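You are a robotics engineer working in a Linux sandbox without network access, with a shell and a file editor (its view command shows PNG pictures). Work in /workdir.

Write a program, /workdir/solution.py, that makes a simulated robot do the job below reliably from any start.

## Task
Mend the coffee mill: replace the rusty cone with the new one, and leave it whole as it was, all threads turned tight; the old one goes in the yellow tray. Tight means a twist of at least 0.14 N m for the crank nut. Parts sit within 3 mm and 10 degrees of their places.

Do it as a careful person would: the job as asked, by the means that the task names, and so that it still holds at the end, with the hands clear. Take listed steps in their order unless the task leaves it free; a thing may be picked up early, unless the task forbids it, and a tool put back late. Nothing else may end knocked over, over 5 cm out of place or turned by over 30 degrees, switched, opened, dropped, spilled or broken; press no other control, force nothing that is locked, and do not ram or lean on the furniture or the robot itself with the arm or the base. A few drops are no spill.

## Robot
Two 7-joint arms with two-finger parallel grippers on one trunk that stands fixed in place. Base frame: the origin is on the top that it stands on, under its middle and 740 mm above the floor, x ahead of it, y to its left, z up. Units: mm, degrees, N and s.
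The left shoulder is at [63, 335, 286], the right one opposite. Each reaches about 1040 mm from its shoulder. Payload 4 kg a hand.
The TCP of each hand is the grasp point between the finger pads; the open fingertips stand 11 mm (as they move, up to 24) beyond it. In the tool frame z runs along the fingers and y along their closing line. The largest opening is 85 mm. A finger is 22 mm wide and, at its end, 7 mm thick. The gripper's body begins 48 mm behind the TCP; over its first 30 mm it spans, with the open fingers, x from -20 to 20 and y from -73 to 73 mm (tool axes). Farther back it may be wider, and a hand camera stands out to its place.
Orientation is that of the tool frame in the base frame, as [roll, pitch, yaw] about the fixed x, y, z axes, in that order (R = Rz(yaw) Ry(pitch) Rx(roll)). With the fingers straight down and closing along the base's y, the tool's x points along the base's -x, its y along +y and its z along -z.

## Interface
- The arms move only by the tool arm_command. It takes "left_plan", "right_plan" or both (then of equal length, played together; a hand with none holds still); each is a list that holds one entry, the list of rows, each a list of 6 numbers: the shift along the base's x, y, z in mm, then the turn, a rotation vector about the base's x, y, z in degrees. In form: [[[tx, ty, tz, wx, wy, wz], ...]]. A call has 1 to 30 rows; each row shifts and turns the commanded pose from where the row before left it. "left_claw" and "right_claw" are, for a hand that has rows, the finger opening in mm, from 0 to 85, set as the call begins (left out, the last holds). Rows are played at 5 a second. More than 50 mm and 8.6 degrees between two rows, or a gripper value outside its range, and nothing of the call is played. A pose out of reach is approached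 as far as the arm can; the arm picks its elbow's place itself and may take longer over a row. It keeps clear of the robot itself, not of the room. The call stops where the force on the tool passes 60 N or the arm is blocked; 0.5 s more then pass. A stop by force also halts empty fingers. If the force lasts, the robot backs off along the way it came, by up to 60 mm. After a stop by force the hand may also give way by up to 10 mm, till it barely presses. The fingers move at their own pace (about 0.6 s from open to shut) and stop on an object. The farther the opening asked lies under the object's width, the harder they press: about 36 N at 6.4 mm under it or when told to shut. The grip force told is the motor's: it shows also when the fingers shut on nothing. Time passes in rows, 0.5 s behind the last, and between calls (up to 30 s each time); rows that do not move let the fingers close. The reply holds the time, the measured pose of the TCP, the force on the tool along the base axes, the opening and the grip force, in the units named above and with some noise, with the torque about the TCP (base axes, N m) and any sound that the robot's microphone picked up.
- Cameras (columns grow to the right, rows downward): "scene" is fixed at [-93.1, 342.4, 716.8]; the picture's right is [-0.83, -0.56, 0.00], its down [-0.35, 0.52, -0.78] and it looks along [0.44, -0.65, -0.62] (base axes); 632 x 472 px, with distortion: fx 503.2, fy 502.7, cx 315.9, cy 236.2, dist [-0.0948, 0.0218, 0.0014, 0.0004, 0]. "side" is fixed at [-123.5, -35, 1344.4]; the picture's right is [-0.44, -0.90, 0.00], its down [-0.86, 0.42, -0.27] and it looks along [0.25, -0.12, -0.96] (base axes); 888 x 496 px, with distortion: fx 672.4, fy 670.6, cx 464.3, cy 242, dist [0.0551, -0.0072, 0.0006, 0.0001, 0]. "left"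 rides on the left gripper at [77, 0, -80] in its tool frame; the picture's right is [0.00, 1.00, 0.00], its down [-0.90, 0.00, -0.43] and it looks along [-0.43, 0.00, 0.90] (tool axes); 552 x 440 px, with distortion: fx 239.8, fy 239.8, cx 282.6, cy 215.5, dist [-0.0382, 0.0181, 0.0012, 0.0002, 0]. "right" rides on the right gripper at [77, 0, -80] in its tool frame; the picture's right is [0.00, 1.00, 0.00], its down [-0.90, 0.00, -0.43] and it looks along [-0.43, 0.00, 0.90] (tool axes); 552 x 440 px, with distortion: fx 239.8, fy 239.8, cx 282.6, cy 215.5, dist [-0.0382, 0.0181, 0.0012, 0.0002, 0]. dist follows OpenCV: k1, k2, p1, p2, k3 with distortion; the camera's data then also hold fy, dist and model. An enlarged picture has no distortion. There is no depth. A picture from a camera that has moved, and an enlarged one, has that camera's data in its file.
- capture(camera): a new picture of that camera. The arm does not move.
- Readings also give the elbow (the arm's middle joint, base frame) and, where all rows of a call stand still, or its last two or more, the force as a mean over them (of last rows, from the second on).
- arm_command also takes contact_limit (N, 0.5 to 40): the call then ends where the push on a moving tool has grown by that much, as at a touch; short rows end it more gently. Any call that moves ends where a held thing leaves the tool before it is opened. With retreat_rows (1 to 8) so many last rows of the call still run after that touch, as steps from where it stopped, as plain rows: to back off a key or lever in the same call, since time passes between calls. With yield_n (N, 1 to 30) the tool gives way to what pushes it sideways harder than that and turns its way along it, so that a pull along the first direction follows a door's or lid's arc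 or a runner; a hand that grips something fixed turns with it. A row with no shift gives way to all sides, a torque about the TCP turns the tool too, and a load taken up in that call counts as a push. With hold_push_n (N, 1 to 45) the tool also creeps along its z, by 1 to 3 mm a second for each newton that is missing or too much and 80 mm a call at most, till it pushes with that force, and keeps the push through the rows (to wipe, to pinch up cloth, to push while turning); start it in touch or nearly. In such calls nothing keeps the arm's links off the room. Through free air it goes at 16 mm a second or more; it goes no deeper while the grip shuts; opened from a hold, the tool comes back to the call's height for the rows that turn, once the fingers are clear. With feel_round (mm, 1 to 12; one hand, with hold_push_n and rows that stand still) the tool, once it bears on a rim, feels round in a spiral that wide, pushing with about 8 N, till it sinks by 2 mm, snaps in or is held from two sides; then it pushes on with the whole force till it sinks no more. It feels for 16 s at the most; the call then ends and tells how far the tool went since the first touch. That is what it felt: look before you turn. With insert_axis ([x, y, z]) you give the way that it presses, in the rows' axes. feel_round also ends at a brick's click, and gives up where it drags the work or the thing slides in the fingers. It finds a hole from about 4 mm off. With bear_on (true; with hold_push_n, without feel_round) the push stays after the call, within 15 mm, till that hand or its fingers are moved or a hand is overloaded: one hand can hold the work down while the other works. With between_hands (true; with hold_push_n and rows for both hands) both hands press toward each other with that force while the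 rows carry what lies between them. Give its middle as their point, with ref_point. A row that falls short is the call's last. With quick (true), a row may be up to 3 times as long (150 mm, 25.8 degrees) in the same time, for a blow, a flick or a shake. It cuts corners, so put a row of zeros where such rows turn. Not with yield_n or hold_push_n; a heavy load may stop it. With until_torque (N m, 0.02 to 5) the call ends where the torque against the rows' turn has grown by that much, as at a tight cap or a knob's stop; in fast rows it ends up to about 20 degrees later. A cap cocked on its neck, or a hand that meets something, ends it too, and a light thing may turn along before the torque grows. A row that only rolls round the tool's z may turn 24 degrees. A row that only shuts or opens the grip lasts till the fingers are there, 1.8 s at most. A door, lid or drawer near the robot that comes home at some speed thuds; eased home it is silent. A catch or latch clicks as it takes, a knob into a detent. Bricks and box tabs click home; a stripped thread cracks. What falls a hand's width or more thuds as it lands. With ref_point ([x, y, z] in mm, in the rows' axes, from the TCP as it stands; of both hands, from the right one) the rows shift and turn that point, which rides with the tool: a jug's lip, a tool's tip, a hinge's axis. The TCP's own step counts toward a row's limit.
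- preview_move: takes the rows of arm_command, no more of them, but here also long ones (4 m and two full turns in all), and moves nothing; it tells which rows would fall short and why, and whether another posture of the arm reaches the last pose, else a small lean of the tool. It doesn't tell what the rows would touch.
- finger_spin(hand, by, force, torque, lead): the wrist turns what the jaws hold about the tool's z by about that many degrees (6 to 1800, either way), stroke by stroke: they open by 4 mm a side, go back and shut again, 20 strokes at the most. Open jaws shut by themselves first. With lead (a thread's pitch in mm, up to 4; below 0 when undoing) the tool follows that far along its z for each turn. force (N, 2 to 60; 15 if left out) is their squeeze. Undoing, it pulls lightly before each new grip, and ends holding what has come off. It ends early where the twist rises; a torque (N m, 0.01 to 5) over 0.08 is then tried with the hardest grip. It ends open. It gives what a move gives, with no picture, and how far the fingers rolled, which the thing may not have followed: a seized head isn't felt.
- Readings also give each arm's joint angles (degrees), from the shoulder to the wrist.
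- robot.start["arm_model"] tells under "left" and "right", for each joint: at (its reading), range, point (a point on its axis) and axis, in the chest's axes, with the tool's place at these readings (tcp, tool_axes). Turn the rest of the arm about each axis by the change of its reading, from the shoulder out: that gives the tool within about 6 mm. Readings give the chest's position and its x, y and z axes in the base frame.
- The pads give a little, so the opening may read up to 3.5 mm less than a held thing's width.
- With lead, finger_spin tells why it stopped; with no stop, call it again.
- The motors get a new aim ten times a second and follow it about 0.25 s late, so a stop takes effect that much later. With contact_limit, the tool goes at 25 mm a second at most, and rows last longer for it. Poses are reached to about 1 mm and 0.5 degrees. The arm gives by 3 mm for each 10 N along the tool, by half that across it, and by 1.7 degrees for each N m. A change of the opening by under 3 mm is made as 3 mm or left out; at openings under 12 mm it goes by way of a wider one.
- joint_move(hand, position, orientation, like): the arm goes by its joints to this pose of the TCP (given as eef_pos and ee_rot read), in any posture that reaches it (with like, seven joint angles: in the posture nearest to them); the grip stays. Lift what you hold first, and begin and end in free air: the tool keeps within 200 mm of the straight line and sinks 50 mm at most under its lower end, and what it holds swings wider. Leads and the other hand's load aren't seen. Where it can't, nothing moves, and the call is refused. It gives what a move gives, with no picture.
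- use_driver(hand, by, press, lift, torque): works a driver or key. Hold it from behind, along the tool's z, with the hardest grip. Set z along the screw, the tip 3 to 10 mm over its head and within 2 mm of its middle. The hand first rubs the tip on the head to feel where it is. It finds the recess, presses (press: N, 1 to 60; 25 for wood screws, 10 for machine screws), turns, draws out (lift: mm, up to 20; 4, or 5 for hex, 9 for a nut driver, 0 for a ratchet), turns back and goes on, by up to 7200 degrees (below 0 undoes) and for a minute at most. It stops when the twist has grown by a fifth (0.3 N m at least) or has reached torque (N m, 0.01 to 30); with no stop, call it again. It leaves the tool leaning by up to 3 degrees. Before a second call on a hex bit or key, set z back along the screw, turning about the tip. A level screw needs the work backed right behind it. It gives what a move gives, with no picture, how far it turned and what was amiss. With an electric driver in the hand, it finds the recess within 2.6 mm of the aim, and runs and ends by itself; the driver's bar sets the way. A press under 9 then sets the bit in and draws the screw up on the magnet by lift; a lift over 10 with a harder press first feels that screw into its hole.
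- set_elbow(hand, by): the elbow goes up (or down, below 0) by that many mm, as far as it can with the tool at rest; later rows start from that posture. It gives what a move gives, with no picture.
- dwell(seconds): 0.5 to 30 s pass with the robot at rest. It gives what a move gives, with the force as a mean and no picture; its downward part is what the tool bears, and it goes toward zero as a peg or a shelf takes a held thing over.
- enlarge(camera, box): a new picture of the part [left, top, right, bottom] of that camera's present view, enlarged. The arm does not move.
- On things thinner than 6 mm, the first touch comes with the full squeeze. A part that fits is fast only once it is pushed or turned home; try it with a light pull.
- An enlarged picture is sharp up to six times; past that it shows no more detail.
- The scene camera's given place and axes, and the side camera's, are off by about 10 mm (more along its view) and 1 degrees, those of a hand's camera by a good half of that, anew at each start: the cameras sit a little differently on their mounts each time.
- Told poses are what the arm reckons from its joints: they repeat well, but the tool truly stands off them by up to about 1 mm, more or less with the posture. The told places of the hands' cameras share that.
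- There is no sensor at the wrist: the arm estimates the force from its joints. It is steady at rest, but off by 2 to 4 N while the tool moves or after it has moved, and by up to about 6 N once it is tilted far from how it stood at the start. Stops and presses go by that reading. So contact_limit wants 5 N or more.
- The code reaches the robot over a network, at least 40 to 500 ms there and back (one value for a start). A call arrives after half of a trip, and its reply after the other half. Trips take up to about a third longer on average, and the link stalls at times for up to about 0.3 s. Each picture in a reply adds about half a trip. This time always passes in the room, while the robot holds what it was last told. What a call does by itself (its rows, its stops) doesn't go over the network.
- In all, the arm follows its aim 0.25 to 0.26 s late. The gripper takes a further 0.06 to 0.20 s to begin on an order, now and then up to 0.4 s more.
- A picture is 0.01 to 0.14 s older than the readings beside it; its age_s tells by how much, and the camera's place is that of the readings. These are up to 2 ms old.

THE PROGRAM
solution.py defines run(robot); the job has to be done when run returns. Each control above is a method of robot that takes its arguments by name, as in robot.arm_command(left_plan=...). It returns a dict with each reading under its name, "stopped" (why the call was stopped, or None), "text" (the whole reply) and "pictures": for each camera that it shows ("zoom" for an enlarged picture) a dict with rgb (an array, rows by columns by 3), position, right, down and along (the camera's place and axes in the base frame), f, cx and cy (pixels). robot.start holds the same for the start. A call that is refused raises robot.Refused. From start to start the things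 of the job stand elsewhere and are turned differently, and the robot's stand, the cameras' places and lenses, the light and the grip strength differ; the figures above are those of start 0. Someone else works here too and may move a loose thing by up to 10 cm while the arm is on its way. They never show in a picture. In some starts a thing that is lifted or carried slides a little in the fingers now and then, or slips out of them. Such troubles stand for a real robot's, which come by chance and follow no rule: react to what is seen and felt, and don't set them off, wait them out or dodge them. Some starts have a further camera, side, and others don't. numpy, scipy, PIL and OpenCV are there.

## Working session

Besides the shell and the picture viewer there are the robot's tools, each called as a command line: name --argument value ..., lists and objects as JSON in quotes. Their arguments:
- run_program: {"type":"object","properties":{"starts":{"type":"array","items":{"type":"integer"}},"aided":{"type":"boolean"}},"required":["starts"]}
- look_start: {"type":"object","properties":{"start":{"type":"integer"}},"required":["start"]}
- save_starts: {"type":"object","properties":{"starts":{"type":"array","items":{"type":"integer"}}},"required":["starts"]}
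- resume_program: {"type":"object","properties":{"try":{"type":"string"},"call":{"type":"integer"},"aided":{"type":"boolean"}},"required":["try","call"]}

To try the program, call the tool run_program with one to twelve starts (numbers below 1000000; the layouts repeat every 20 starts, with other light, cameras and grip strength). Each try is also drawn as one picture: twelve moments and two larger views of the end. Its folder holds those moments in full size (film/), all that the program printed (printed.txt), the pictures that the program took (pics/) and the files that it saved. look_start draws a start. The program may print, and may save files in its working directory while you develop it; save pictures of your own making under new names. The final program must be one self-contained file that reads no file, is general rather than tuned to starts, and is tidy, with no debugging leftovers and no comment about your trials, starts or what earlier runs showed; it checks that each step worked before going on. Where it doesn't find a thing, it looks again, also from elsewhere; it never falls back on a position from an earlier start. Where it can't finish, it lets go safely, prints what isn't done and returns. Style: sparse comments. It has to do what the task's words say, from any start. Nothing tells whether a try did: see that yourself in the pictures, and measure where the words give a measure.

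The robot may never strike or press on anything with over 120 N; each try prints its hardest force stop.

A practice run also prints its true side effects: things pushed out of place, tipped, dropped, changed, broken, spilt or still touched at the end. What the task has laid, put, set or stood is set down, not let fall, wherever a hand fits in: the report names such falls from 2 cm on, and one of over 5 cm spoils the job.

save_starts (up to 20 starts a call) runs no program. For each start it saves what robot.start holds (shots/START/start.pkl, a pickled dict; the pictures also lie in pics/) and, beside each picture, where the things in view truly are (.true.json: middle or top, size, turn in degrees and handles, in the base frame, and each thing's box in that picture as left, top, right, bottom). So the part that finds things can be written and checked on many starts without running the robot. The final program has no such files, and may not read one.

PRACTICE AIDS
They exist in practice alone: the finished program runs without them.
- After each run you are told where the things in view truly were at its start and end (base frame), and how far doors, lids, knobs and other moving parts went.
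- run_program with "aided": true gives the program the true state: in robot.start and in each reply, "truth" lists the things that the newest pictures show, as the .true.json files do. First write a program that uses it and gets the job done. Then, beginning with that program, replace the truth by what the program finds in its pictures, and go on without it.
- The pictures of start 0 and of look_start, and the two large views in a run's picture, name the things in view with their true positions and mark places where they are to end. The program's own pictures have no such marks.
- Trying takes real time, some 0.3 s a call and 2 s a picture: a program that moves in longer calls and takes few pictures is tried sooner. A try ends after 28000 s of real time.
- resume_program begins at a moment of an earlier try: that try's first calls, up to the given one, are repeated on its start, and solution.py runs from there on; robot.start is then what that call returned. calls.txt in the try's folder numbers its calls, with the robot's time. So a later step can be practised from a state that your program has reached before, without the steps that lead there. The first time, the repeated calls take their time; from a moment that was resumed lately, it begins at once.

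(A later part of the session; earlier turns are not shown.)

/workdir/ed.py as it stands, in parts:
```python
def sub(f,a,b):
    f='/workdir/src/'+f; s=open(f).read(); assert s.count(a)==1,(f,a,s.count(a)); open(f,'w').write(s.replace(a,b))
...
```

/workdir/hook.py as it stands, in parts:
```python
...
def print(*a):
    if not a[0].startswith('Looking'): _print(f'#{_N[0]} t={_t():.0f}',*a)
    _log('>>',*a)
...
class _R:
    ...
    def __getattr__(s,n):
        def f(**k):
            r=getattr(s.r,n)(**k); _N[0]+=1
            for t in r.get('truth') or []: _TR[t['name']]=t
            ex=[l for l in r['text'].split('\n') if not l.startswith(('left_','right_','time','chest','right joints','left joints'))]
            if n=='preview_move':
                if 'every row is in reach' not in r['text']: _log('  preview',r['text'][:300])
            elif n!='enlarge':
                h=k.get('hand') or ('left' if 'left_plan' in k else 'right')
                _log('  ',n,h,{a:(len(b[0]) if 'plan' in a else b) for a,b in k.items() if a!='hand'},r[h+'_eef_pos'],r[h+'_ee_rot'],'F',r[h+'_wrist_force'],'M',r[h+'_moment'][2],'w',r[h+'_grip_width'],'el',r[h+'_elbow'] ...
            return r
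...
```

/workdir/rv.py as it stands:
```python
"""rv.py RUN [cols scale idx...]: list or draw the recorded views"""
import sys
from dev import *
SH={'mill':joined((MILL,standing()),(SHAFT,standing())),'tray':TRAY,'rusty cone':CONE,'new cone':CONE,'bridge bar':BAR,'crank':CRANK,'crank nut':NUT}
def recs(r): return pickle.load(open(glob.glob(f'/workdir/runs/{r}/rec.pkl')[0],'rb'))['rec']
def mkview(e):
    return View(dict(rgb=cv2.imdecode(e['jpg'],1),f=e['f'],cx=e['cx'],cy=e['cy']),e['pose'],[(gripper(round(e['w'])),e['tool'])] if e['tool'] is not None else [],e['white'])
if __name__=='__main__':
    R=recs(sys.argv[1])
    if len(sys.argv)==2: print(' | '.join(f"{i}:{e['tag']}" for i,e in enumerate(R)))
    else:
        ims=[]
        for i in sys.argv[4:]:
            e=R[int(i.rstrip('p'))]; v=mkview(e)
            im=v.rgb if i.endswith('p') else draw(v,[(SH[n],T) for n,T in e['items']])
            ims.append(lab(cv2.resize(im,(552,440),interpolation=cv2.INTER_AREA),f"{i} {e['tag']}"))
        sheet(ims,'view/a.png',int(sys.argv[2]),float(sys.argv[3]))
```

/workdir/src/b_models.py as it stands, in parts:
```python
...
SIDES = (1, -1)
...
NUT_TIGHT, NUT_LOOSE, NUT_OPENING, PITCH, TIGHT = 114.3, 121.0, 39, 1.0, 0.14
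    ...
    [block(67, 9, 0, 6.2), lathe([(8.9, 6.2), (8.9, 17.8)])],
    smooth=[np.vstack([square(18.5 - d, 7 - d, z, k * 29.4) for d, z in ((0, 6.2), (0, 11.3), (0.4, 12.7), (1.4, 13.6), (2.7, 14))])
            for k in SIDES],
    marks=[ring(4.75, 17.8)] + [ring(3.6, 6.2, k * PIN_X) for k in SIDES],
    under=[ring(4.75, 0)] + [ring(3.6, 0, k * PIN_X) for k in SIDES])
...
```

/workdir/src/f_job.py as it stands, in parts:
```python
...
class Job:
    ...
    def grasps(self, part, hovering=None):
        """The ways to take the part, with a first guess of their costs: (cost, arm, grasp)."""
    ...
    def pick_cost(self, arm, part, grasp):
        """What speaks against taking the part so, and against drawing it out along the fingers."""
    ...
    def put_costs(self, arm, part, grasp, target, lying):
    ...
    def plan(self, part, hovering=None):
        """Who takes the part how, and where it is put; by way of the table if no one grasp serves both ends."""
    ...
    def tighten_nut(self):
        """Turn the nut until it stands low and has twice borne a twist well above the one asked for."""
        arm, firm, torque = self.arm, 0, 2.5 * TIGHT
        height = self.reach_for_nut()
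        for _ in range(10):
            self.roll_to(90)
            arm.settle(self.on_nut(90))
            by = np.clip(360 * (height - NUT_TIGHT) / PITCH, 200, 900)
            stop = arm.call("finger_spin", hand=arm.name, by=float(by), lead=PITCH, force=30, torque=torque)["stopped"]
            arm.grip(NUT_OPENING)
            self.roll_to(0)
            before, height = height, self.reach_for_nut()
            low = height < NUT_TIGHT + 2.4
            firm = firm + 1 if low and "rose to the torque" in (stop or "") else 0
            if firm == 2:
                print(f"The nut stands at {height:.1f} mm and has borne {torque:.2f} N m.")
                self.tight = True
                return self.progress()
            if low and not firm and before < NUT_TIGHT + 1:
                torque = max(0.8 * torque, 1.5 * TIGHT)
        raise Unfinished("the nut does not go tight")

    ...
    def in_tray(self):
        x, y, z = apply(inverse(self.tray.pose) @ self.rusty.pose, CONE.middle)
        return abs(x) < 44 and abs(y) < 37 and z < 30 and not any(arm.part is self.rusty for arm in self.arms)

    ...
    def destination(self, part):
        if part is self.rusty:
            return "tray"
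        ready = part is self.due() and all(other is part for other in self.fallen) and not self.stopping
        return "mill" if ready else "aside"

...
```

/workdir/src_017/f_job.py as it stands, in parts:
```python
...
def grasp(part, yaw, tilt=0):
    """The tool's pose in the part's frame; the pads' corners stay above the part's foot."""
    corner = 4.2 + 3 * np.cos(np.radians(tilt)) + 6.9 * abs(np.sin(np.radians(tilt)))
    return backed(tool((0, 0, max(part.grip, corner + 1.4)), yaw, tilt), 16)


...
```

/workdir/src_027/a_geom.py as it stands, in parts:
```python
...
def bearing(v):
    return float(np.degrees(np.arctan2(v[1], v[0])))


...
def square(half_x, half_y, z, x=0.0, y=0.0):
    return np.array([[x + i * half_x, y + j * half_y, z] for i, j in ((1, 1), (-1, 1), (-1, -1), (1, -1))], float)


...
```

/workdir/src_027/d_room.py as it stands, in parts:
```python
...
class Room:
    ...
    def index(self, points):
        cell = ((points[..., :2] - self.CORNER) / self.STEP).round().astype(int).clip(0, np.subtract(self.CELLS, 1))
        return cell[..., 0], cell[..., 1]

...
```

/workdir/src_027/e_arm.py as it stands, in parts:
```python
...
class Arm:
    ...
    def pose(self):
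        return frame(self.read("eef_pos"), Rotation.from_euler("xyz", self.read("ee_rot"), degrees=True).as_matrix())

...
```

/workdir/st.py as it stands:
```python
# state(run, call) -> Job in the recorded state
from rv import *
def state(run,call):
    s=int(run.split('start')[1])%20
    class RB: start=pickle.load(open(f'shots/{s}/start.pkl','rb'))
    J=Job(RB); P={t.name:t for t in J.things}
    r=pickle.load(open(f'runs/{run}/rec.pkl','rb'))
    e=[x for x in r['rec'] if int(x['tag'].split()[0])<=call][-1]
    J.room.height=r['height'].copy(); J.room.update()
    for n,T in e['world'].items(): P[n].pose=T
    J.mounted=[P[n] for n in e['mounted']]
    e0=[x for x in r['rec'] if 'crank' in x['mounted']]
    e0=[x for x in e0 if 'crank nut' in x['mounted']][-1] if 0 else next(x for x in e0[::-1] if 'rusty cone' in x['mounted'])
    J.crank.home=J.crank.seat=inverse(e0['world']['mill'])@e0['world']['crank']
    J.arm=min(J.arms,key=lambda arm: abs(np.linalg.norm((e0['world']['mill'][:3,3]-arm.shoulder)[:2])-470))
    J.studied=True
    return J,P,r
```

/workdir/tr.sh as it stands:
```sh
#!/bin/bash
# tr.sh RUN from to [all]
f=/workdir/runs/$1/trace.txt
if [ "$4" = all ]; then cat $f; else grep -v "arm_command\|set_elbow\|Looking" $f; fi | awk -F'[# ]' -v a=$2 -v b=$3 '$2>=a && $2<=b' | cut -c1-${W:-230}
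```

```bash
cd /workdir; W=260 ./tr.sh 027_start74 265 300
```

```text
#265 t=392 plan new cone (404.4,122.2,-0.0 y92.2 l0.0) right kind (0, 340, 0) at [-0.3 -0.  16.5] w 17.5 32 picktilt 20 aside (368.1,121.2,0.0 y40.0 l0.0) puttilt 20
#270 t=397 hold new cone ok=True q=0.54 shift [-0.1  -0.02 -0.02] turn [-0.1  0.6 -0.4] (368.4,122.3,35.4 y40.7 l0.6) TRUE [369.0, 121.0, 52.0] y124.0 t0
#275 t=404 examine new cone q=0.47 col=0.86 (369.2,121.6,-0.0 y41.3 l0.0) from (368.1,121.2,0.0 y40.0 l0.0) TRUE [370.0, 121.0, 17.0] y122.0 t0
#275 t=404 plan new cone (369.2,121.6,-0.0 y41.3 l0.0) right kind (0, 0, 0) at [ 0.   0.  16.1] w 17.5 32 picktilt 0 mill (188.5,81.5,49.7 y-50.9 l0.0) puttilt 0
#278 t=411 examine new cone q=0.41 col=0.95 (369.1,121.5,0.0 y41.3 l0.0) from (369.2,121.6,-0.0 y41.3 l0.0) TRUE [370.0, 121.0, 17.0] y122.0 t0
#278 t=411 plan new cone (369.1,121.5,0.0 y41.3 l0.0) right kind (0, 0, 0) at [ 0.   0.  16.1] w 17.5 32 picktilt 0 mill (188.5,81.5,49.7 y-90.9 l0.0) puttilt 0
#278 t=411 >> Trouble: the new cone calls for another grasp.
#278 t=411 plan new cone (369.1,121.5,0.0 y41.3 l0.0) right kind (0, 0, 0) at [ 0.   0.  16.1] w 17.5 32 picktilt 0 mill (188.5,81.5,49.7 y109.1 l0.0) puttilt 0
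#282 t=424 examine new cone q=0.51 col=0.95 (369.8,121.3,0.0 y40.0 l0.0) from (369.1,121.5,0.0 y41.3 l0.0) TRUE [370.0, 121.0, 17.0] y122.0 t0
#282 t=424 plan new cone (369.8,121.3,0.0 y40.0 l0.0) right kind (0, 0, 0) at [ 0.   0.  16.1] w 17.5 32 picktilt 0 mill (188.5,81.5,49.7 y-90.9 l0.0) puttilt 0
#282 t=424 >> Trouble: the new cone calls for another grasp.
#282 t=424 plan new cone (369.8,121.3,0.0 y40.0 l0.0) right kind (0, 0, 0) at [ 0.   0.  16.1] w 17.5 32 picktilt 0 mill (188.5,81.5,49.7 y-90.9 l0.0) puttilt 0
#286 t=440 examine new cone q=0.46 col=0.95 (369.3,121.6,0.0 y40.0 l0.0) from (369.8,121.3,0.0 y40.0 l0.0) TRUE [370.0, 121.0, 17.0] y122.0 t0
#286 t=440 plan new cone (369.3,121.6,0.0 y40.0 l0.0) right kind (0, 0, 0) at [ 0.   0.  16.1] w 17.5 32 picktilt 0 mill (188.5,81.5,49.7 y-90.9 l0.0) puttilt 0
#291 t=446 examine new cone q=0.44 col=0.95 (369.1,121.6,0.0 y40.5 l0.0) from (369.3,121.6,0.0 y40.0 l0.0) TRUE [370.0, 121.0, 17.0] y122.0 t0
#295 t=452 plan new cone (369.1,121.6,0.0 y40.5 l0.0) right kind (0, 0, 0) at [-0.2  0.  16.2] w 17.5 32 picktilt 0 mill (188.5,81.5,49.7 y-90.9 l0.0) puttilt 0
#299 t=461 examine mill q=0.66 col=0.93 (188.7,81.4,-0.4 y-130.8 l0.0) from (188.5,81.5,-0.3 y-130.9 l0.0) TRUE [189.0, 81.0, 63.0] y-131.0 t0
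```

```bash
cd /workdir; W=300 ./tr.sh 027_start74 270 290 all | cut -c1-260; cat > /tmp/t.py <<'EOF'
from st import *
J,P,r=state('027_start74',278)
e=[x for x in r['rec'] if int(x['tag'].split()[0])<=278][-1]
arm=J.arm; T=e['tool']
arm.readings[arm.name+'_eef_pos']=T[:3,3].tolist(); arm.readings[arm.name+'_ee_rot']=Rotation.from_matrix(T[:3,:3]).as_euler('xyz',degrees=True).tolist()
arm.aim=arm.pose
print(arm.name, bearing(T[:,0]), [p.name for p in J.mounted], J.in_tray(), J.destination(J.new))
for c,a,g in sorted(J.grasps(J.new,arm),key=lambda o:o[0]):
    if g.kind==(0,0,0) and a is arm: print(round(c,1),round(bearing((J.new.pose@g.way)[:,0])),g.plain,round(J.pick_cost(a,J.new,g),1),round(J.put_costs(a,J.new,g,'mill',None)[1].min(),1))
p=J.plan(J.new,arm); print(bearing((J.new.pose@p.grasp.way)[:,0]))
p=J.plan(J.new); print(bearing((J.new.pose@p.grasp.way)[:,0]))
EOF
python /tmp/t.py
```

```text
#270 t=397 hold new cone ok=True q=0.54 shift [-0.1  -0.02 -0.02] turn [-0.1  0.6 -0.4] (368.4,122.3,35.4 y40.7 l0.6) TRUE [369.0, 121.0, 52.0] y124.0 t0
#271 t=397    arm_command right {'right_plan': 1} [363.9, 126.2, 72.8] [179.9, 20.6, 137.3] F [0.5, 1.9, -0.4] M -0.28 w 17.2 el [251.0, -56.1, 542.0] q7 46.9  []
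#272 t=399    arm_command right {'right_plan': 9, 'contact_limit': 6} [364.6, 125.8, 42.3] [179.9, 20.6, 137.3] F [-0.4, 1.2, 2.0] M -0.13 w 17.2 el [256.0, -45.9, 526.9] q7 45.3 stopped in row 9 (right hand): the force on the tool changed by as much as was as
#273 t=401    arm_command right {'right_plan': 1, 'right_claw': 32.0} [364.6, 125.7, 42.2] [179.9, 20.6, 137.3] F [-0.3, 1.5, 1.4] M -0.13 w 32.5 el [256.0, -45.9, 526.9] q7 45.3  []
#274 t=403    arm_command right {'right_plan': 3} [345.8, 142.8, 108.2] [179.8, 20.5, 137.3] F [1.1, 0.7, -0.2] M -0.22 w 32.5 el [236.0, -56.1, 553.2] q7 47.7  []
#275 t=404 examine new cone q=0.47 col=0.86 (369.2,121.6,-0.0 y41.3 l0.0) from (368.1,121.2,0.0 y40.0 l0.0) TRUE [370.0, 121.0, 17.0] y122.0 t0
#275 t=404 plan new cone (369.2,121.6,-0.0 y41.3 l0.0) right kind (0, 0, 0) at [ 0.   0.  16.1] w 17.5 32 picktilt 0 mill (188.5,81.5,49.7 y-50.9 l0.0) puttilt 0
#277 t=404    arm_command right {'right_plan': 17, 'right_claw': 32.0} [368.9, 121.3, 113.0] [-179.7, 0.4, 116.5] F [-2.0, -0.1, 1.2] M -0.09 w 32.5 el [286.0, -133.9, 582.3] q7 45.8  []
#278 t=411 examine new cone q=0.41 col=0.95 (369.1,121.5,0.0 y41.3 l0.0) from (369.2,121.6,-0.0 y41.3 l0.0) TRUE [370.0, 121.0, 17.0] y122.0 t0
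#278 t=411 plan new cone (369.1,121.5,0.0 y41.3 l0.0) right kind (0, 0, 0) at [ 0.   0.  16.1] w 17.5 32 picktilt 0 mill (188.5,81.5,49.7 y-90.9 l0.0) puttilt 0
#278 t=411 >> Trouble: the new cone calls for another grasp.
#278 t=411 plan new cone (369.1,121.5,0.0 y41.3 l0.0) right kind (0, 0, 0) at [ 0.   0.  16.1] w 17.5 32 picktilt 0 mill (188.5,81.5,49.7 y109.1 l0.0) puttilt 0
#280 t=411    arm_command right {'right_plan': 30, 'right_claw': 32.0} [369.3, 121.2, 292.9] [-179.9, -0.2, -30.5] F [-1.9, -0.2, -0.1] M -0.13 w 32.5 el [188.0, -134.0, 635.8] q7 -84.0  []
#281 t=422    arm_command right {'right_plan': 11, 'right_claw': 32.0} [369.2, 121.3, 112.8] [-180.0, -0.2, -33.9] F [-1.6, 0.9, 1.6] M -0.11 w 32.5 el [213.0, -90.0, 594.9] q7 -86.3  []
#282 t=424 examine new cone q=0.51 col=0.95 (369.8,121.3,0.0 y40.0 l0.0) from (369.1,121.5,0.0 y41.3 l0.0) TRUE [370.0, 121.0, 17.0] y122.0 t0
#282 t=424 plan new cone (369.8,121.3,0.0 y40.0 l0.0) right kind (0, 0, 0) at [ 0.   0.  16.1] w 17.5 32 picktilt 0 mill (188.5,81.5,49.7 y-90.9 l0.0) puttilt 0
#282 t=424 >> Trouble: the new cone calls for another grasp.
#282 t=424 plan new cone (369.8,121.3,0.0 y40.0 l0.0) right kind (0, 0, 0) at [ 0.   0.  16.1] w 17.5 32 picktilt 0 mill (188.5,81.5,49.7 y-90.9 l0.0) puttilt 0
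#284 t=424    arm_command right {'right_plan': 30, 'right_claw': 32.0} [369.7, 121.4, 302.2] [179.7, 0.1, 107.8] F [-1.7, -0.2, -0.4] M -0.2 w 32.5 el [241.9, -165.9, 627.8] q7 42.6  []
#285 t=436    arm_command right {'right_plan': 19, 'right_claw': 32.0} [369.0, 121.4, 113.2] [-180.0, 0.1, 160.3] F [-0.4, 0.1, 2.2] M -0.1 w 32.5 el [307.0, -147.1, 573.4] q7 84.4  []
#286 t=440 examine new cone q=0.46 col=0.95 (369.3,121.6,0.0 y40.0 l0.0) from (369.8,121.3,0.0 y40.0 l0.0) TRUE [370.0, 121.0, 17.0] y122.0 t0
#286 t=440 plan new cone (369.3,121.6,0.0 y40.0 l0.0) right kind (0, 0, 0) at [ 0.   0.  16.1] w 17.5 32 picktilt 0 mill (188.5,81.5,49.7 y-90.9 l0.0) puttilt 0
#287 t=440    arm_command right {'right_plan': 1, 'right_claw': 32.0} [369.0, 121.4, 113.3] [-180.0, 0.0, 160.3] F [-0.3, 0.2, 2.3] M -0.11 w 32.5 el [307.0, -147.1, 573.4] q7 84.5  []
#288 t=443    arm_command right {'right_plan': 2} [368.3, 122.0, 71.7] [-179.9, 0.1, 160.3] F [-1.4, -0.2, 1.1] M -0.17 w 32.5 el [317.0, -134.1, 556.2] q7 82.9  []
#289 t=444    arm_command right {'right_plan': 1} [370.1, 121.3, 70.1] [-180.0, 0.0, 160.3] F [-2.1, -0.3, 1.5] M -0.11 w 32.5 el [318.1, -134.1, 555.1] q7 83.0  []
#290 t=445    arm_command right {'right_plan': 1} [368.4, 121.8, 70.8] [-180.0, 0.1, 160.3] F [-1.6, -0.1, 0.9] M -0.08 w 32.5 el [317.2, -134.0, 554.9] q7 82.8  []
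right 116.49999999999999 [] True mill
1.3 116 True 62.0 0.9
2.0 101 True 109.3 0.9
3.9 131 True 169.1 0.9
30.3 41 True 75.5 0.9
30.3 56 True 74.8 0.9
30.3 71 True 230.4 0.9
30.3 86 True 136.0 0.9
30.3 26 True 132.8 0.9
30.5 11 True 92.2 0.9
31.1 -4 True 140.2 0.9
32.3 -19 True 121.2 0.9
33.9 -34 True 38.5 0.9
34.1 146 True 45.0 0.9
36.3 -49 True 97.0 0.9
36.5 161 True 18.1 0.9
39.4 -64 True 155.5 0.9
39.7 176 True 21.3 0.9
161.2930735272833
146.2930735361221
```

```bash
cd /workdir; cat > /tmp/t.py <<'EOF'
from st import *
J,P,r=state('027_start74',278)
h=J.room.height
img=cv2.applyColorMap(np.uint8(np.clip(h,0,290)/290*255),cv2.COLORMAP_JET)
img=cv2.resize(img,None,fx=4,fy=4,interpolation=cv2.INTER_NEAREST)
for n,t in P.items():
    i,j=J.room.index(t.pose[:3,3]); cv2.circle(img,(int(j*4),int(i*4)),4,(255,255,255),-1); cv2.putText(img,n,(int(j*4)+5,int(i*4)),0,0.4,(255,255,255))
img=img[::-1,::-1]
cv2.imwrite('view/b.png',img)
EOF
python /tmp/t.py; ls runs/027_start74 runs/027_start74/film | head -40
```

```text
runs/027_start74:
calls.txt
film
film.png
pics
printed.txt
rec.pkl
solution.py
trace.txt

runs/027_start74/film:
00_0s.png
01_40s.png
02_66s.png
03_101s.png
04_131s.png
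05_189s.png
06_236s.png
07_324s.png
08_401s.png
09_556s.png
10_747s.png
11_852s.png
```

View /workdir/view/b.png

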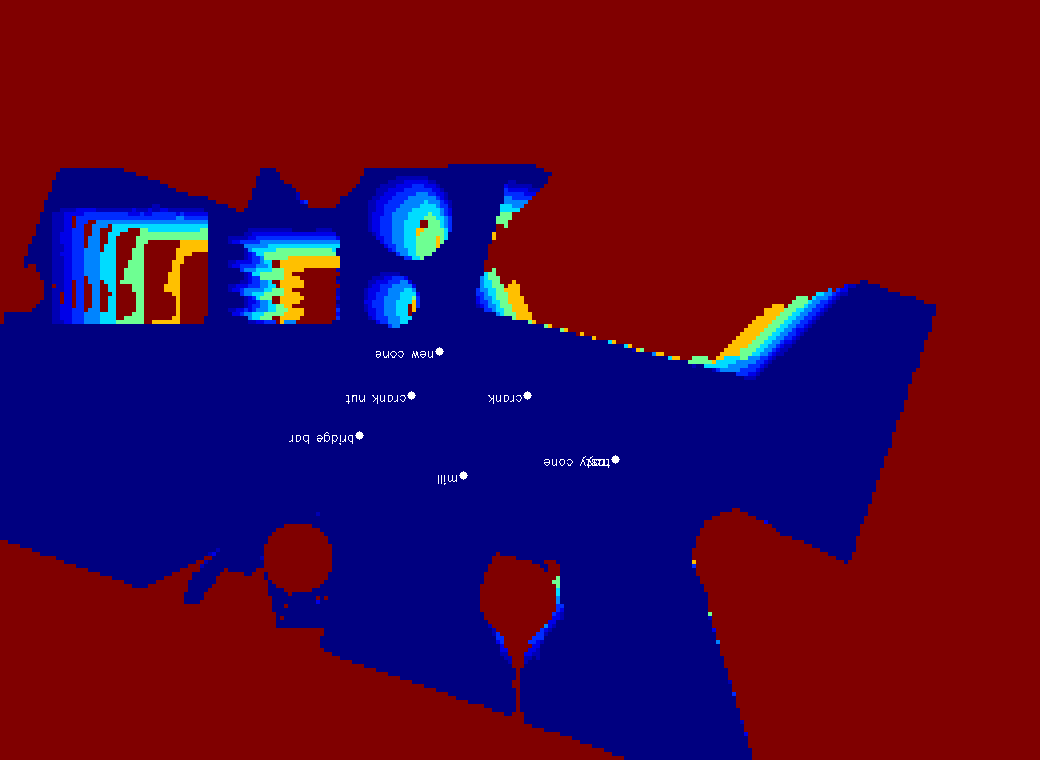

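```bash
cd /workdir; cat > /tmp/e.py <<'EOF'
from ed import *
sub('f_job.py','by = np.clip(360 * (height - NUT_TIGHT) / PITCH, 200, 900)','by = np.clip(360 * (height - NUT_TIGHT + 0.7) / PITCH, 360, 900)')
sub('b_models.py','''    smooth=[np.vstack([square(18.5 - d, 7 - d, z, k * 29.4) for d, z in ((0, 6.2), (0, 11.3), (0.4, 12.7), (1.4, 13.6), (2.7, 14))])
            for k in SIDES],
''','''    smooth=[np.vstack([square(11.5 + half, half, z, k * 29.4)
                       for half, z in ((7, 6.2), (7, 11.3), (6.6, 12.7), (5.6, 13.6), (4.3, 14))]) for k in SIDES],
''')
EOF
python /tmp/e.py; ./mk.sh drop
```

```text
2146 solution.py
```

run_program --starts '[90,93,98,85,58,53]' --aided true

```text
start 90: the program ran to its end; ended at 961 s after 485 calls; force stops 0; side effects: none; picture: runs/028_start90/film.png
truly, at the start (base frame, mm): coffee mill middle [191.0, -62.0, 63.0], turned -101.0 degrees; new cone middle [271.0, 176.0, 17.0], turned -89.0 degrees; bridge bar middle [191.0, -62.0, 93.0], turned -101.0 degrees; mill crank middle [152.0, -55.0, 121.0], turned 170.0 degrees; crank nut middle [191.0, -62.0, 125.0], turned -101.0 degrees; rusty cone middle [191.0, -62.0, 67.0], turned -101.0 degrees; scrap top [193.0, -234.0, 4.0], turned -108.0 degrees; leaflet middle [457.0, -178.0, 133.0], turned -105.0 degrees; fondue lid middle [447.0, 192.0, 15.0], turned -90.0 degrees; splash guard middle [572.0, 162.0, 12.0], turned -90.0 degrees; white fondue fork middle [462.0, 349.0, 15.0], turned 0.0 degrees; yellow fondue fork middle [426.0, 349.0, 15.0], turned 0.0 degrees; blue fondue fork middle [498.0, 349.0, 15.0], turned 0.0 degrees; green fondue fork middle [534.0, 349.0, 15.0], turned 0.0 degrees; yellow tray middle [193.0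, -234.0, 11.0], turned -108.0 degrees; fork rest middle [482.0, 342.0, 6.0], turned -90.0 degrees
truly, at the end (base frame, mm): coffee mill middle [191.0, -62.0, 63.0], turned -101.0 degrees; new cone middle [191.0, -62.0, 67.0], turned -110.0 degrees; bridge bar middle [191.0, -62.0, 93.0], turned -100.0 degrees; mill crank middle [152.0, -54.0, 121.0], turned 168.0 degrees; crank nut middle [191.0, -62.0, 125.0], turned 47.0 degrees; rusty cone middle [194.0, -235.0, 21.0], turned -42.0 degrees; scrap top [193.0, -234.0, 4.0], turned -108.0 degrees; yellow tray middle [193.0, -234.0, 11.0], turned -108.0 degrees; leaflet middle [457.0, -178.0, 133.0], turned -105.0 degrees
#210 t=340 Trouble: the bridge bar slipped out of the fingers.
#384 t=637 Trouble: the crank nut slipped out of the fingers.
#479 t=953 The nut stands at 115.8 mm and has borne 0.35 N m.
#483 t=957 The mill is mended.
real 976 MB 355 cpu 108

start 93: the program ran to its end; ended at 932 s after 541 calls; force stops 0; side effects: none; picture: runs/028_start93/film.png
truly, at the start (base frame, mm): coffee mill middle [204.0, 135.0, 63.0], turned -33.0 degrees; new cone middle [217.0, -4.0, 17.0], turned -96.0 degrees; bridge bar middle [204.0, 135.0, 93.0], turned -33.0 degrees; mill crank middle [183.0, 101.0, 121.0], turned -123.0 degrees; crank nut middle [204.0, 135.0, 125.0], turned -33.0 degrees; rusty cone middle [204.0, 135.0, 67.0], turned -33.0 degrees; scrap top [222.0, -157.0, 4.0], turned -95.0 degrees; leaflet middle [472.0, -55.0, 133.0], turned -106.0 degrees; yellow fondue fork middle [426.0, 449.0, 15.0], turned 0.0 degrees; white fondue fork middle [462.0, 449.0, 15.0], turned 0.0 degrees; fondue lid middle [447.0, 292.0, 15.0], turned -90.0 degrees; blue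 fondue fork middle [498.0, 449.0, 15.0], turned 0.0 degrees; green fondue fork middle [534.0, 449.0, 15.0], turned 0.0 degrees; fork rest middle [482.0, 442.0, 6.0], turned -90.0 degrees; yellow tray middle [222.0, -157.0, 11.0], turned -95.0 degrees; splash guard middle [572.0, 262.0, 12.0], turned -90.0 degrees
truly, at the end (base frame, mm): coffee mill middle [204.0, 135.0, 63.0], turned -33.0 degrees; new cone middle [204.0, 135.0, 67.0], turned -112.0 degrees; bridge bar middle [204.0, 135.0, 93.0], turned -32.0 degrees; mill crank middle [182.0, 102.0, 121.0], turned -124.0 degrees; crank nut middle [204.0, 135.0, 125.0], turned 20.0 degrees; rusty cone middle [224.0, -155.0, 21.0], turned -13.0 degrees; scrap top [222.0, -157.0, 4.0], turned -95.0 degrees; yellow tray middle [222.0, -157.0, 11.0], turned -95.0 degrees; leaflet middle [472.0, -55.0, 133.0], turned -106.0 degrees
#210 t=284 Trouble: the bridge bar slipped out of the fingers.
#289 t=410 Trouble: the rusty cone was not where it had been.
#371 t=525 Trouble: the bridge bar slipped out of the fingers.
#531 t=907 The nut stands at 114.9 mm and has borne 0.35 N m.
#539 t=929 The mill is mended.
real 1044 MB 401 cpu 127

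start 98: the program ran to its end; ended at 846 s after 469 calls; force stops 0; side effects: none; picture: runs/028_start98/film.png
truly, at the start (base frame, mm): coffee mill middle [217.0, 109.0, 63.0], turned -34.0 degrees; new cone middle [322.0, 11.0, 17.0], turned 99.0 degrees; bridge bar middle [217.0, 109.0, 93.0], turned -34.0 degrees; mill crank middle [195.0, 75.0, 121.0], turned -124.0 degrees; crank nut middle [217.0, 109.0, 125.0], turned -34.0 degrees; rusty cone middle [217.0, 109.0, 67.0], turned -34.0 degrees; scrap top [371.0, -118.0, 4.0], turned -47.0 degrees; leaflet middle [523.0, 175.0, 133.0], turned -64.0 degrees; fondue lid middle [251.0, 381.0, 15.0], turned -45.0 degrees; splash guard middle [360.0, 448.0, 12.0], turned -45.0 degrees; yellow tray middle [371.0, -118.0, 11.0], turned -47.0 degrees
truly, at the end (base frame, mm): coffee mill middle [217.0, 109.0, 63.0], turned -34.0 degrees; new cone middle [217.0, 108.0, 67.0], turned 87.0 degrees; bridge bar middle [217.0, 109.0, 93.0], turned -34.0 degrees; mill crank middle [195.0, 76.0, 121.0], turned -125.0 degrees; crank nut middle [217.0, 109.0, 125.0], turned 32.0 degrees; rusty cone middle [371.0, -117.0, 21.0], turned -98.0 degrees; scrap top [372.0, -118.0, 4.0], turned -46.0 degrees; yellow tray middle [372.0, -118.0, 11.0], turned -46.0 degrees; leaflet middle [523.0, 175.0, 133.0], turned -64.0 degrees
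#213 t=302 Trouble: the bridge bar slipped out of the fingers.
#316 t=473 Trouble: the bridge bar slipped out of the fingers.
#463 t=838 The nut stands at 114.4 mm and has borne 0.35 N m.
#467 t=842 The mill is mended.
real 957 MB 382 cpu 100

start 85: the program ran to its end; ended at 461 s after 715 calls; force stops 0; side effects: none; picture: runs/028_start85/film.png
truly, at the start (base frame, mm): coffee mill middle [181.0, -24.0, 63.0], turned -87.0 degrees; new cone middle [304.0, 174.0, 17.0], turned 15.0 degrees; bridge bar middle [181.0, -24.0, 93.0], turned -87.0 degrees; mill crank middle [141.0, -26.0, 121.0], turned -177.0 degrees; crank nut middle [181.0, -24.0, 125.0], turned -87.0 degrees; rusty cone middle [181.0, -24.0, 67.0], turned -87.0 degrees; scrap top [203.0, -238.0, 4.0], turned -117.0 degrees; leaflet middle [465.0, -158.0, 133.0], turned -105.0 degrees; fondue lid middle [447.0, 192.0, 15.0], turned -90.0 degrees; splash guard middle [572.0, 162.0, 12.0], turned -90.0 degrees; white fondue fork middle [462.0, 349.0, 15.0], turned 0.0 degrees; yellow fondue fork middle [426.0, 349.0, 15.0], turned 0.0 degrees; blue fondue fork middle [498.0, 349.0, 15.0], turned 0.0 degrees; green fondue fork middle [534.0, 349.0, 15.0], turned 0.0 degrees; fork rest middle [482.0, 342.0, 6.0], turned -90.0 degrees; fondue pot middle [652.0, 297.0, 28.0], turned -90.0 degrees
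truly, at the end (base frame, mm): coffee mill middle [181.0, -24.0, 63.0], turned -87.0 degrees; new cone middle [304.0, 174.0, 17.0], turned 15.0 degrees; bridge bar middle [181.0, -24.0, 93.0], turned -87.0 degrees; mill crank middle [13.0, -149.0, 12.0], turned 21.0 degrees; crank nut middle [260.0, -145.0, 10.0], turned -40.0 degrees; rusty cone middle [181.0, -24.0, 67.0], turned -87.0 degrees; scrap top [203.0, -238.0, 4.0], turned -117.0 degrees
#185 t=274 Trouble: the crank slipped out of the fingers.
#254 t=344 Trouble: the right arm has no clear way.
#294 t=363 Trouble: the right arm has no clear way.
#330 t=363 Trouble: the right arm has no clear way.
#370 t=379 Trouble: the right arm has no clear way.
#406 t=379 Trouble: the right arm has no clear way.
#446 t=394 Trouble: the right arm has no clear way.
#482 t=394 Trouble: the right arm has no clear way.
#522 t=409 Trouble: the right arm has no clear way.
#558 t=409 Trouble: the right arm has no clear way.
#598 t=425 Trouble: the right arm has no clear way.
#637 t=432 Trouble: the left arm has no clear way.
#673 t=432 Trouble: the right arm has no clear way.
#713 t=459 Trouble: the left arm has no clear way.
#713 t=459 Stopping, as too much went wrong. Not done: put the rusty cone in the tray, fit the new cone, fit the bridge bar, fit the crank, fit the crank nut, tighten the nut.
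real 700 MB 405 cpu 71

start 58: the program ran to its end; ended at 1379 s after 744 calls; force stops 0; side effects: none; picture: runs/028_start58/film.png
truly, at the start (base frame, mm): coffee mill middle [217.0, 109.0, 63.0], turned -34.0 degrees; new cone middle [322.0, 11.0, 17.0], turned 99.0 degrees; bridge bar middle [217.0, 109.0, 93.0], turned -34.0 degrees; mill crank middle [195.0, 75.0, 121.0], turned -124.0 degrees; crank nut middle [217.0, 109.0, 125.0], turned -34.0 degrees; rusty cone middle [217.0, 109.0, 67.0], turned -34.0 degrees; scrap top [371.0, -118.0, 4.0], turned -47.0 degrees; leaflet middle [523.0, 175.0, 133.0], turned -64.0 degrees; yellow tray middle [371.0, -118.0, 11.0], turned -47.0 degrees; fondue lid middle [251.0, 381.0, 15.0], turned -45.0 degrees; splash guard middle [360.0, 448.0, 12.0], turned -45.0 degrees
truly, at the end (base frame, mm): coffee mill middle [217.0, 109.0, 63.0], turned -34.0 degrees; new cone middle [216.0, 109.0, 67.0], turned -156.0 degrees; bridge bar middle [216.0, 108.0, 93.0], turned -34.0 degrees; mill crank middle [194.0, 76.0, 121.0], turned -125.0 degrees; crank nut middle [217.0, 109.0, 125.0], turned 145.0 degrees; rusty cone middle [402.0, -143.0, 21.0], turned 48.0 degrees; scrap top [402.0, -144.0, 4.0], turned -48.0 degrees; yellow tray middle [402.0, -144.0, 11.0], turned -48.0 degrees; leaflet middle [523.0, 175.0, 133.0], turned -64.0 degrees
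#201 t=313 Trouble: the bridge bar slipped out of the fingers.
#555 t=924 Trouble: the crank slipped out of the fingers.
#709 t=1330 The nut stands at 114.6 mm and has borne 0.35 N m.
#712 t=1334 Trouble: the tray was not where it had been.
#724 t=1344 Trouble: the rusty cone was not where it had been.
#742 t=1375 The mill is mended.
real 1477 MB 442 cpu 236

start 53: the program ran to its end; ended at 1235 s after 596 calls; force stops 0; side effects: none; picture: runs/028_start53/film.png
truly, at the start (base frame, mm): coffee mill middle [204.0, 135.0, 63.0], turned -33.0 degrees; new cone middle [217.0, -4.0, 17.0], turned -96.0 degrees; bridge bar middle [204.0, 135.0, 93.0], turned -33.0 degrees; mill crank middle [183.0, 101.0, 121.0], turned -123.0 degrees; crank nut middle [204.0, 135.0, 125.0], turned -33.0 degrees; rusty cone middle [204.0, 135.0, 67.0], turned -33.0 degrees; scrap top [222.0, -157.0, 4.0], turned -95.0 degrees; leaflet middle [472.0, -55.0, 133.0], turned -106.0 degrees; yellow fondue fork middle [426.0, 449.0, 15.0], turned 0.0 degrees; white fondue fork middle [462.0, 449.0, 15.0], turned 0.0 degrees; fondue lid middle [447.0, 292.0, 15.0], turned -90.0 degrees; blue fondue fork middle [498.0, 449.0, 15.0], turned 0.0 degrees; green fondue fork middle [534.0, 449.0, 15.0], turned 0.0 degrees; fork rest middle [482.0, 442.0, 6.0], turned -90.0 degrees; splash guard middle [572.0, 262.0, 12.0], turned -90.0 degrees; fondue pot middle [652.0, 397.0, 28.0], turned -90.0 degrees
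truly, at the end (base frame, mm): coffee mill middle [204.0, 135.0, 63.0], turned -33.0 degrees; new cone middle [205.0, 135.0, 67.0], turned -40.0 degrees; bridge bar middle [205.0, 135.0, 93.0], turned -33.0 degrees; mill crank middle [182.0, 102.0, 121.0], turned -125.0 degrees; crank nut middle [204.0, 135.0, 125.0], turned 5.0 degrees; rusty cone middle [222.0, -156.0, 21.0], turned 1.0 degrees; scrap top [222.0, -157.0, 4.0], turned -95.0 degrees; yellow tray middle [222.0, -157.0, 11.0], turned -95.0 degrees; leaflet middle [472.0, -55.0, 133.0], turned -106.0 degrees
#176 t=302 Trouble: the crank nut slipped out of the fingers.
#291 t=565 Trouble: the crank has shifted in the fingers.
#348 t=660 Trouble: the rusty cone was not where it had been.
#425 t=796 Trouble: the bridge bar slipped out of the fingers.
#586 t=1209 The nut stands at 113.4 mm and has borne 0.35 N m.
#594 t=1230 The mill is mended.
real 1255 MB 416 cpu 154
```

```bash
cd /workdir; W=250 ./tr.sh 028_start85 165 300 all | grep -v preview | cut -c1-250; grep preview runs/028_start85/trace.txt | sed -n '1,3p;30,36p' | cut -c1-330
```

```text
#165 t=246    arm_command left {'left_plan': 1} [260.9, -145.1, 56.1] [-179.9, 1.7, -108.9] F [0.9, -2.6, -3.2] M 0.1 w 25.2 el [134.0, 38.9, 580.8] q7 52.1  []
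#166 t=247    arm_command left {'left_plan': 9, 'contact_limit': 6} [261.0, -145.3, 27.1] [-179.9, 1.6, -108.9] F [1.1, -1.1, -0.9] M 0.28 w 25.2 el [140.0, 27.2, 565.9] q7 52.4 stopped in row 9 (left hand): the force on the tool changed by as much a
#167 t=250    arm_command left {'left_plan': 1, 'left_claw': 42.0} [260.9, -145.3, 27.1] [-179.9, 1.6, -108.9] F [1.2, -0.8, -1.5] M 0.28 w 41.9 el [140.0, 27.2, 565.9] q7 52.4  []
#168 t=251    arm_command left {'left_plan': 3} [260.0, -146.7, 97.6] [-179.9, 1.5, -108.9] F [-0.2, -0.8, -1.5] M -0.08 w 41.9 el [129.9, 59.1, 600.1] q7 50.4  []
#169 t=252 examine crank nut q=0.71 col=0.61 (261.2,-144.9,0.0 y139.8 l0.0) from (261.7,-144.0,0.0 y140.0 l0.0) TRUE [260.0, -145.0, 10.0] y-40.0 t0
#169 t=252 plan crank (181.7,-24.0,101.7 y-176.7 l0.0) left kind (0, 0, 180) at [ 0.   0.  16.1] w 18 33 picktilt 0 aside (314.6,-4.3,0.5 y80.0 l3.0) puttilt 3
#171 t=252    arm_command left {'left_plan': 25, 'left_claw': 33.0} [181.5, -24.6, 196.0] [-179.9, 0.3, 3.1] F [0.9, 0.8, -1.0] M 0.0 w 33.1 el [23.0, 183.2, 678.0] q7 -53.8  []
#172 t=259 examine mill q=0.63 col=0.83 (182.4,-24.0,0.0 y-86.9 l0.0) from (181.7,-24.0,-0.3 y-87.0 l0.0) TRUE [181.0, -24.0, 63.0] y-87.0 t0
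#172 t=259 plan crank (182.4,-24.0,102.0 y-176.6 l0.0) left kind (0, 0, 180) at [ 0.   0.  16.1] w 18 33 picktilt 0 aside (315.3,-4.2,0.5 y80.0 l3.0) puttilt 3
#173 t=259    arm_command left {'left_plan': 1, 'left_claw': 33.0} [182.5, -25.2, 196.4] [-179.9, 0.3, 3.5] F [2.0, -1.1, -1.1] M -0.02 w 33.1 el [23.0, 181.9, 677.8] q7 -54.1  []
#174 t=260    arm_command left {'left_plan': 2} [182.7, -24.1, 154.2] [-179.8, 0.3, 3.6] F [0.4, 0.3, -1.7] M 0.29 w 33.1 el [20.9, 152.0, 665.1] q7 -49.3  []
#175 t=261    arm_command left {'left_plan': 1} [182.4, -24.1, 155.2] [-179.9, 0.3, 3.6] F [1.1, -0.3, -2.7] M 0.14 w 33.1 el [20.9, 153.0, 665.9] q7 -49.4  []
#176 t=262 examine mill q=0.65 col=0.90 (182.5,-23.9,0.3 y-86.9 l0.0) from (182.4,-24.0,0.0 y-86.9 l0.0) TRUE [181.0, -24.0, 63.0] y-87.0 t0
#177 t=262    arm_command left {'left_plan': 1} [182.5, -24.1, 155.1] [-179.8, 0.3, 3.6] F [1.0, -0.3, -3.0] M 0.14 w 33.1 el [20.9, 153.0, 665.9] q7 -49.4  []
#178 t=263    arm_command left {'left_plan': 7, 'contact_limit': 10} [182.7, -24.6, 127.8] [-179.8, 0.3, 3.6] F [0.8, 0.2, -0.8] M 0.3 w 33.1 el [24.1, 132.9, 655.9] q7 -46.6  []
#179 t=265    arm_command left {'left_plan': 1} [182.6, -24.6, 128.0] [-179.8, 0.3, 3.6] F [0.8, -0.2, -1.0] M 0.3 w 33.1 el [24.0, 134.1, 656.0] q7 -46.6  []
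#180 t=266    arm_command left {'left_plan': 1, 'left_claw': 0.0} [182.6, -24.4, 128.0] [-179.8, 0.3, 3.6] F [1.2, 0.5, -0.9] M 0.27 w 18.0 el [24.0, 134.1, 656.0] q7 -46.7  []
#181 t=267    arm_command left {'left_plan': 8, 'contact_limit': 12} [182.7, -24.3, 158.6] [-179.9, 0.3, 3.5] F [1.0, 0.5, -5.2] M 0.01 w 18.0 el [21.9, 156.8, 667.0] q7 -50.3  []
#181 t=270 plan crank (182.5,-23.9,102.3 y-176.6 l0.0) left kind (0, 0, 180) at [-0.  -0.  16.7] w 18 33 picktilt 0 aside (315.4,-4.1,0.5 y80.0 l3.0) puttilt 3
#183 t=270    arm_command left {'left_plan': 3} [182.9, -23.7, 172.2] [-179.9, 0.2, 3.6] F [1.2, 0.6, -4.3] M 0.0 w 18.0 el [22.0, 167.1, 672.0] q7 -51.7  []
#183 t=271 FORCED DROP crank (182.8,-23.7,146.5 y-176.6 l0.1)
#184 t=271    arm_command left {'left_plan': 1, 'left_claw': 30.0} [182.8, -23.8, 172.0] [-179.9, 0.3, 3.6] F [1.6, 1.8, -2.9] M 0.01 w 30.4 el [22.0, 167.1, 672.0] q7 -51.7  []
#185 t=272    arm_command left {'left_plan': 1, 'left_claw': 0.0} [182.8, -23.8, 172.0] [-179.9, 0.2, 3.6] F [1.3, 1.9, -2.5] M 0.02 w 0.0 el [22.0, 167.1, 672.0] q7 -51.7  []
#185 t=274 >> Trouble: the crank slipped out of the fingers.
#186 t=274    arm_command left {'left_plan': 1, 'left_claw': 33.0} [182.9, -23.8, 171.9] [-179.9, 0.2, 3.6] F [1.5, 1.8, -2.8] M 0.04 w 32.8 el [22.0, 167.1, 672.0] q7 -51.7  []
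#187 t=275    arm_command left {'left_plan': 4} [183.0, -24.1, 217.1] [-180.0, 0.2, 3.6] F [0.0, 0.6, -2.7] M -0.03 w 32.8 el [20.9, 194.8, 682.0] q7 -55.5  []
#187 t=276 >> Looking for the crank.
#189 t=276    arm_command left {'left_plan': 10, 'left_claw': 85.0} [244.5, -46.1, 205.6] [-179.6, 0.0, -45.4] F [1.1, -1.1, -2.7] M 0.15 w 85.1 el [63.7, 160.1, 670.8] q7 -2.7  []
#194 t=279 hunt crank 0.00 352 (-29.3,-144.5,10.4 y20.8 l76.7) [  14.9 -148.4   13.1] TRUE [13.0, -149.0, 12.0] y21.0 t77
#196 t=279    arm_command left {'left_plan': 17, 'left_claw': 85.0} [200.7, -44.8, 204.9] [179.9, 0.1, -135.0] F [2.7, -0.6, -0.8] M 0.13 w 85.1 el [89.1, 194.9, 683.0] q7 71.4  []
#201 t=288 hunt crank 0.68 352 (-29.5,-144.6,10.2 y20.7 l76.2) [  14.8 -148.5   13. ] TRUE [13.0, -149.0, 12.0] y21.0 t77
#203 t=288    arm_command left {'left_plan': 13, 'left_claw': 85.0} [21.9, -150.5, 162.1] [179.6, -15.3, 165.5] F [-0.6, -1.2, -3.5] M 0.26 w 85.1 el [103.0, 91.9, 630.1] q7 113.8  []
#208 t=296 hunt crank 0.72 356 (-31.0,-145.7,9.3 y21.1 l75.1) [  13.4 -149.2   12.1] TRUE [13.0, -149.0, 12.0] y21.0 t77
#210 t=296    arm_command left {'left_plan': 2, 'left_claw': 85.0} [21.9, -151.5, 161.1] [180.0, -14.9, 164.9] F [0.6, 0.1, -1.1] M 0.13 w 85.1 el [100.0, 92.1, 631.0] q7 114.6  []
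#215 t=311 hunt crank 0.89 405 (-31.1,-144.4,10.0 y21.0 l85.3) [  13.2 -148.7   11.5] TRUE [13.0, -149.0, 12.0] y21.0 t77
#215 t=311 plan crank (-31.1,-144.4,10.1 y21.0 l85.3) right kind (2, 220, 1) at [ 4.   0.  16.1] w 12 27 picktilt 40 aside (223.9,118.2,9.5 y-3.3 l88.9) puttilt 37
#217 t=311    arm_command left {'left_plan': 30} [427.2, 332.2, 333.1] [174.5, -3.5, -43.6] F [2.0, -0.6, -2.1] M 0.01 w 85.1 el [133.1, 297.1, 698.9] q7 58.9  []
#218 t=338    arm_command left {'left_plan': 25} [108.2, 600.4, 449.9] [-179.9, 0.3, 79.6] F [0.7, 0.6, -2.2] M 0.13 w 85.1 el [-40.9, 333.0, 694.1] q7 -17.5  []
#254 t=344 >> Trouble: the right arm has no clear way.
#254 t=344 plan crank (-31.1,-144.4,10.1 y21.0 l85.3) right kind (2, 220, 1) at [ 4.   0.  16.1] w 12 27 picktilt 40 aside (223.9,118.2,9.5 y-3.3 l88.9) puttilt 37
#291 t=344    set_elbow right {'by': 200} [107.7, -601.3, 449.8] [-179.7, 0.0, -80.4] F [-0.2, 1.1, -1.5] M 0.13 w 85.1 el [-29.1, -324.9, 697.1] q7 -15.2  ['right hand out of reach, approached as far as the arm can: row 1']
#293 t=358    arm_command right {'right_plan': 1, 'contact_limit': 20} [107.6, -601.2, 449.8] [-179.7, 0.0, -80.4] F [-0.1, 1.2, -1.5] M 0.12 w 85.1 el [-29.1, -324.9, 697.1] q7 -15.2  []
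#294 t=359    joint_move right {'position': [330.1, -169.4, 450.7], 'orientation': [179.8, -8.1, 0.2], 'like': [-98.8, 4.6, -135.3, 83.9, 8.2, 92.8, -35.4]} [330.1, -169.5, 450.7] [179.8, -7.8, 0.2] F [-0.9, 0.0, -1.3] M 0.03 w 85.1 el [41.2, -356.0,
#294 t=363 >> Trouble: the right arm has no clear way.
#294 t=363 plan crank (-31.1,-144.4,10.1 y21.0 l85.3) right kind (2, 220, 1) at [ 4.   0.  16.1] w 12 27 picktilt 40 aside (223.9,118.2,9.5 y-3.3 l88.9) puttilt 37
#219 t=344   preview right hand would fall short: row 10, 11, 12, 13 (row 10: joint 6 at its end (1 is at the shoulder); short by 46.0 mm and 1.0 degrees; another posture of the arm reaches the last pose)
#220 t=344   preview right hand would fall short: row 9, 10, 11, 12 (row 9: joint 6 at its end (1 is at the shoulder); short by 129.0 mm and 2.0 degrees; another posture of the arm reaches the last pose)
#221 t=344   preview right hand would fall short: row 11, 12, 13, 14 (row 11: joint 6 at its end (1 is at the shoulder); short by 110.0 mm and 1.0 degrees; another posture of the arm reaches the last pose)
#248 t=344   preview right hand would fall short: row 7, 8, 9, 10, 11, 12, 13 (row 7: joint 6 at its end (1 is at the shoulder); short by 102.0 mm and 0.0 degrees; another posture of the arm reaches the last pose)
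#249 t=344   preview right hand would fall short: row 12, 13, 14, 15 (row 12: joint 6 at its end (1 is at the shoulder); short by 108.0 mm and 1.0 degrees; another posture of the arm reaches the last pose)
#250 t=344   preview right hand would fall short: row 7, 8, 9, 10, 11, 12 (row 7: joint 6 at its end (1 is at the shoulder); short by 16.0 mm and 1.0 degrees; another posture of the arm reaches the last pose)
#251 t=344   preview right hand would fall short: row 13, 14, 15 (row 13: joint 6 at its end (1 is at the shoulder); short by 131.0 mm and 1.0 degrees; another posture of the arm reaches the last pose)
#252 t=344   preview right hand would fall short: row 11, 12, 13, 14, 15 (row 11: joint 6 at its end (1 is at the shoulder); short by 9.0 mm and 1.0 degrees; another posture of the arm reaches the last pose)
#253 t=344   preview right hand would fall short: row 12, 13, 14, 15 (row 12: joint 6 at its end (1 is at the shoulder); short by 108.0 mm and 1.0 degrees; another posture of the arm reaches the last pose)
#254 t=344   preview right hand would fall short: row 13, 14, 15 (row 13: joint 6 at its end (1 is at the shoulder); short by 131.0 mm and 1.0 degrees; another posture of the arm reaches the last pose)
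```

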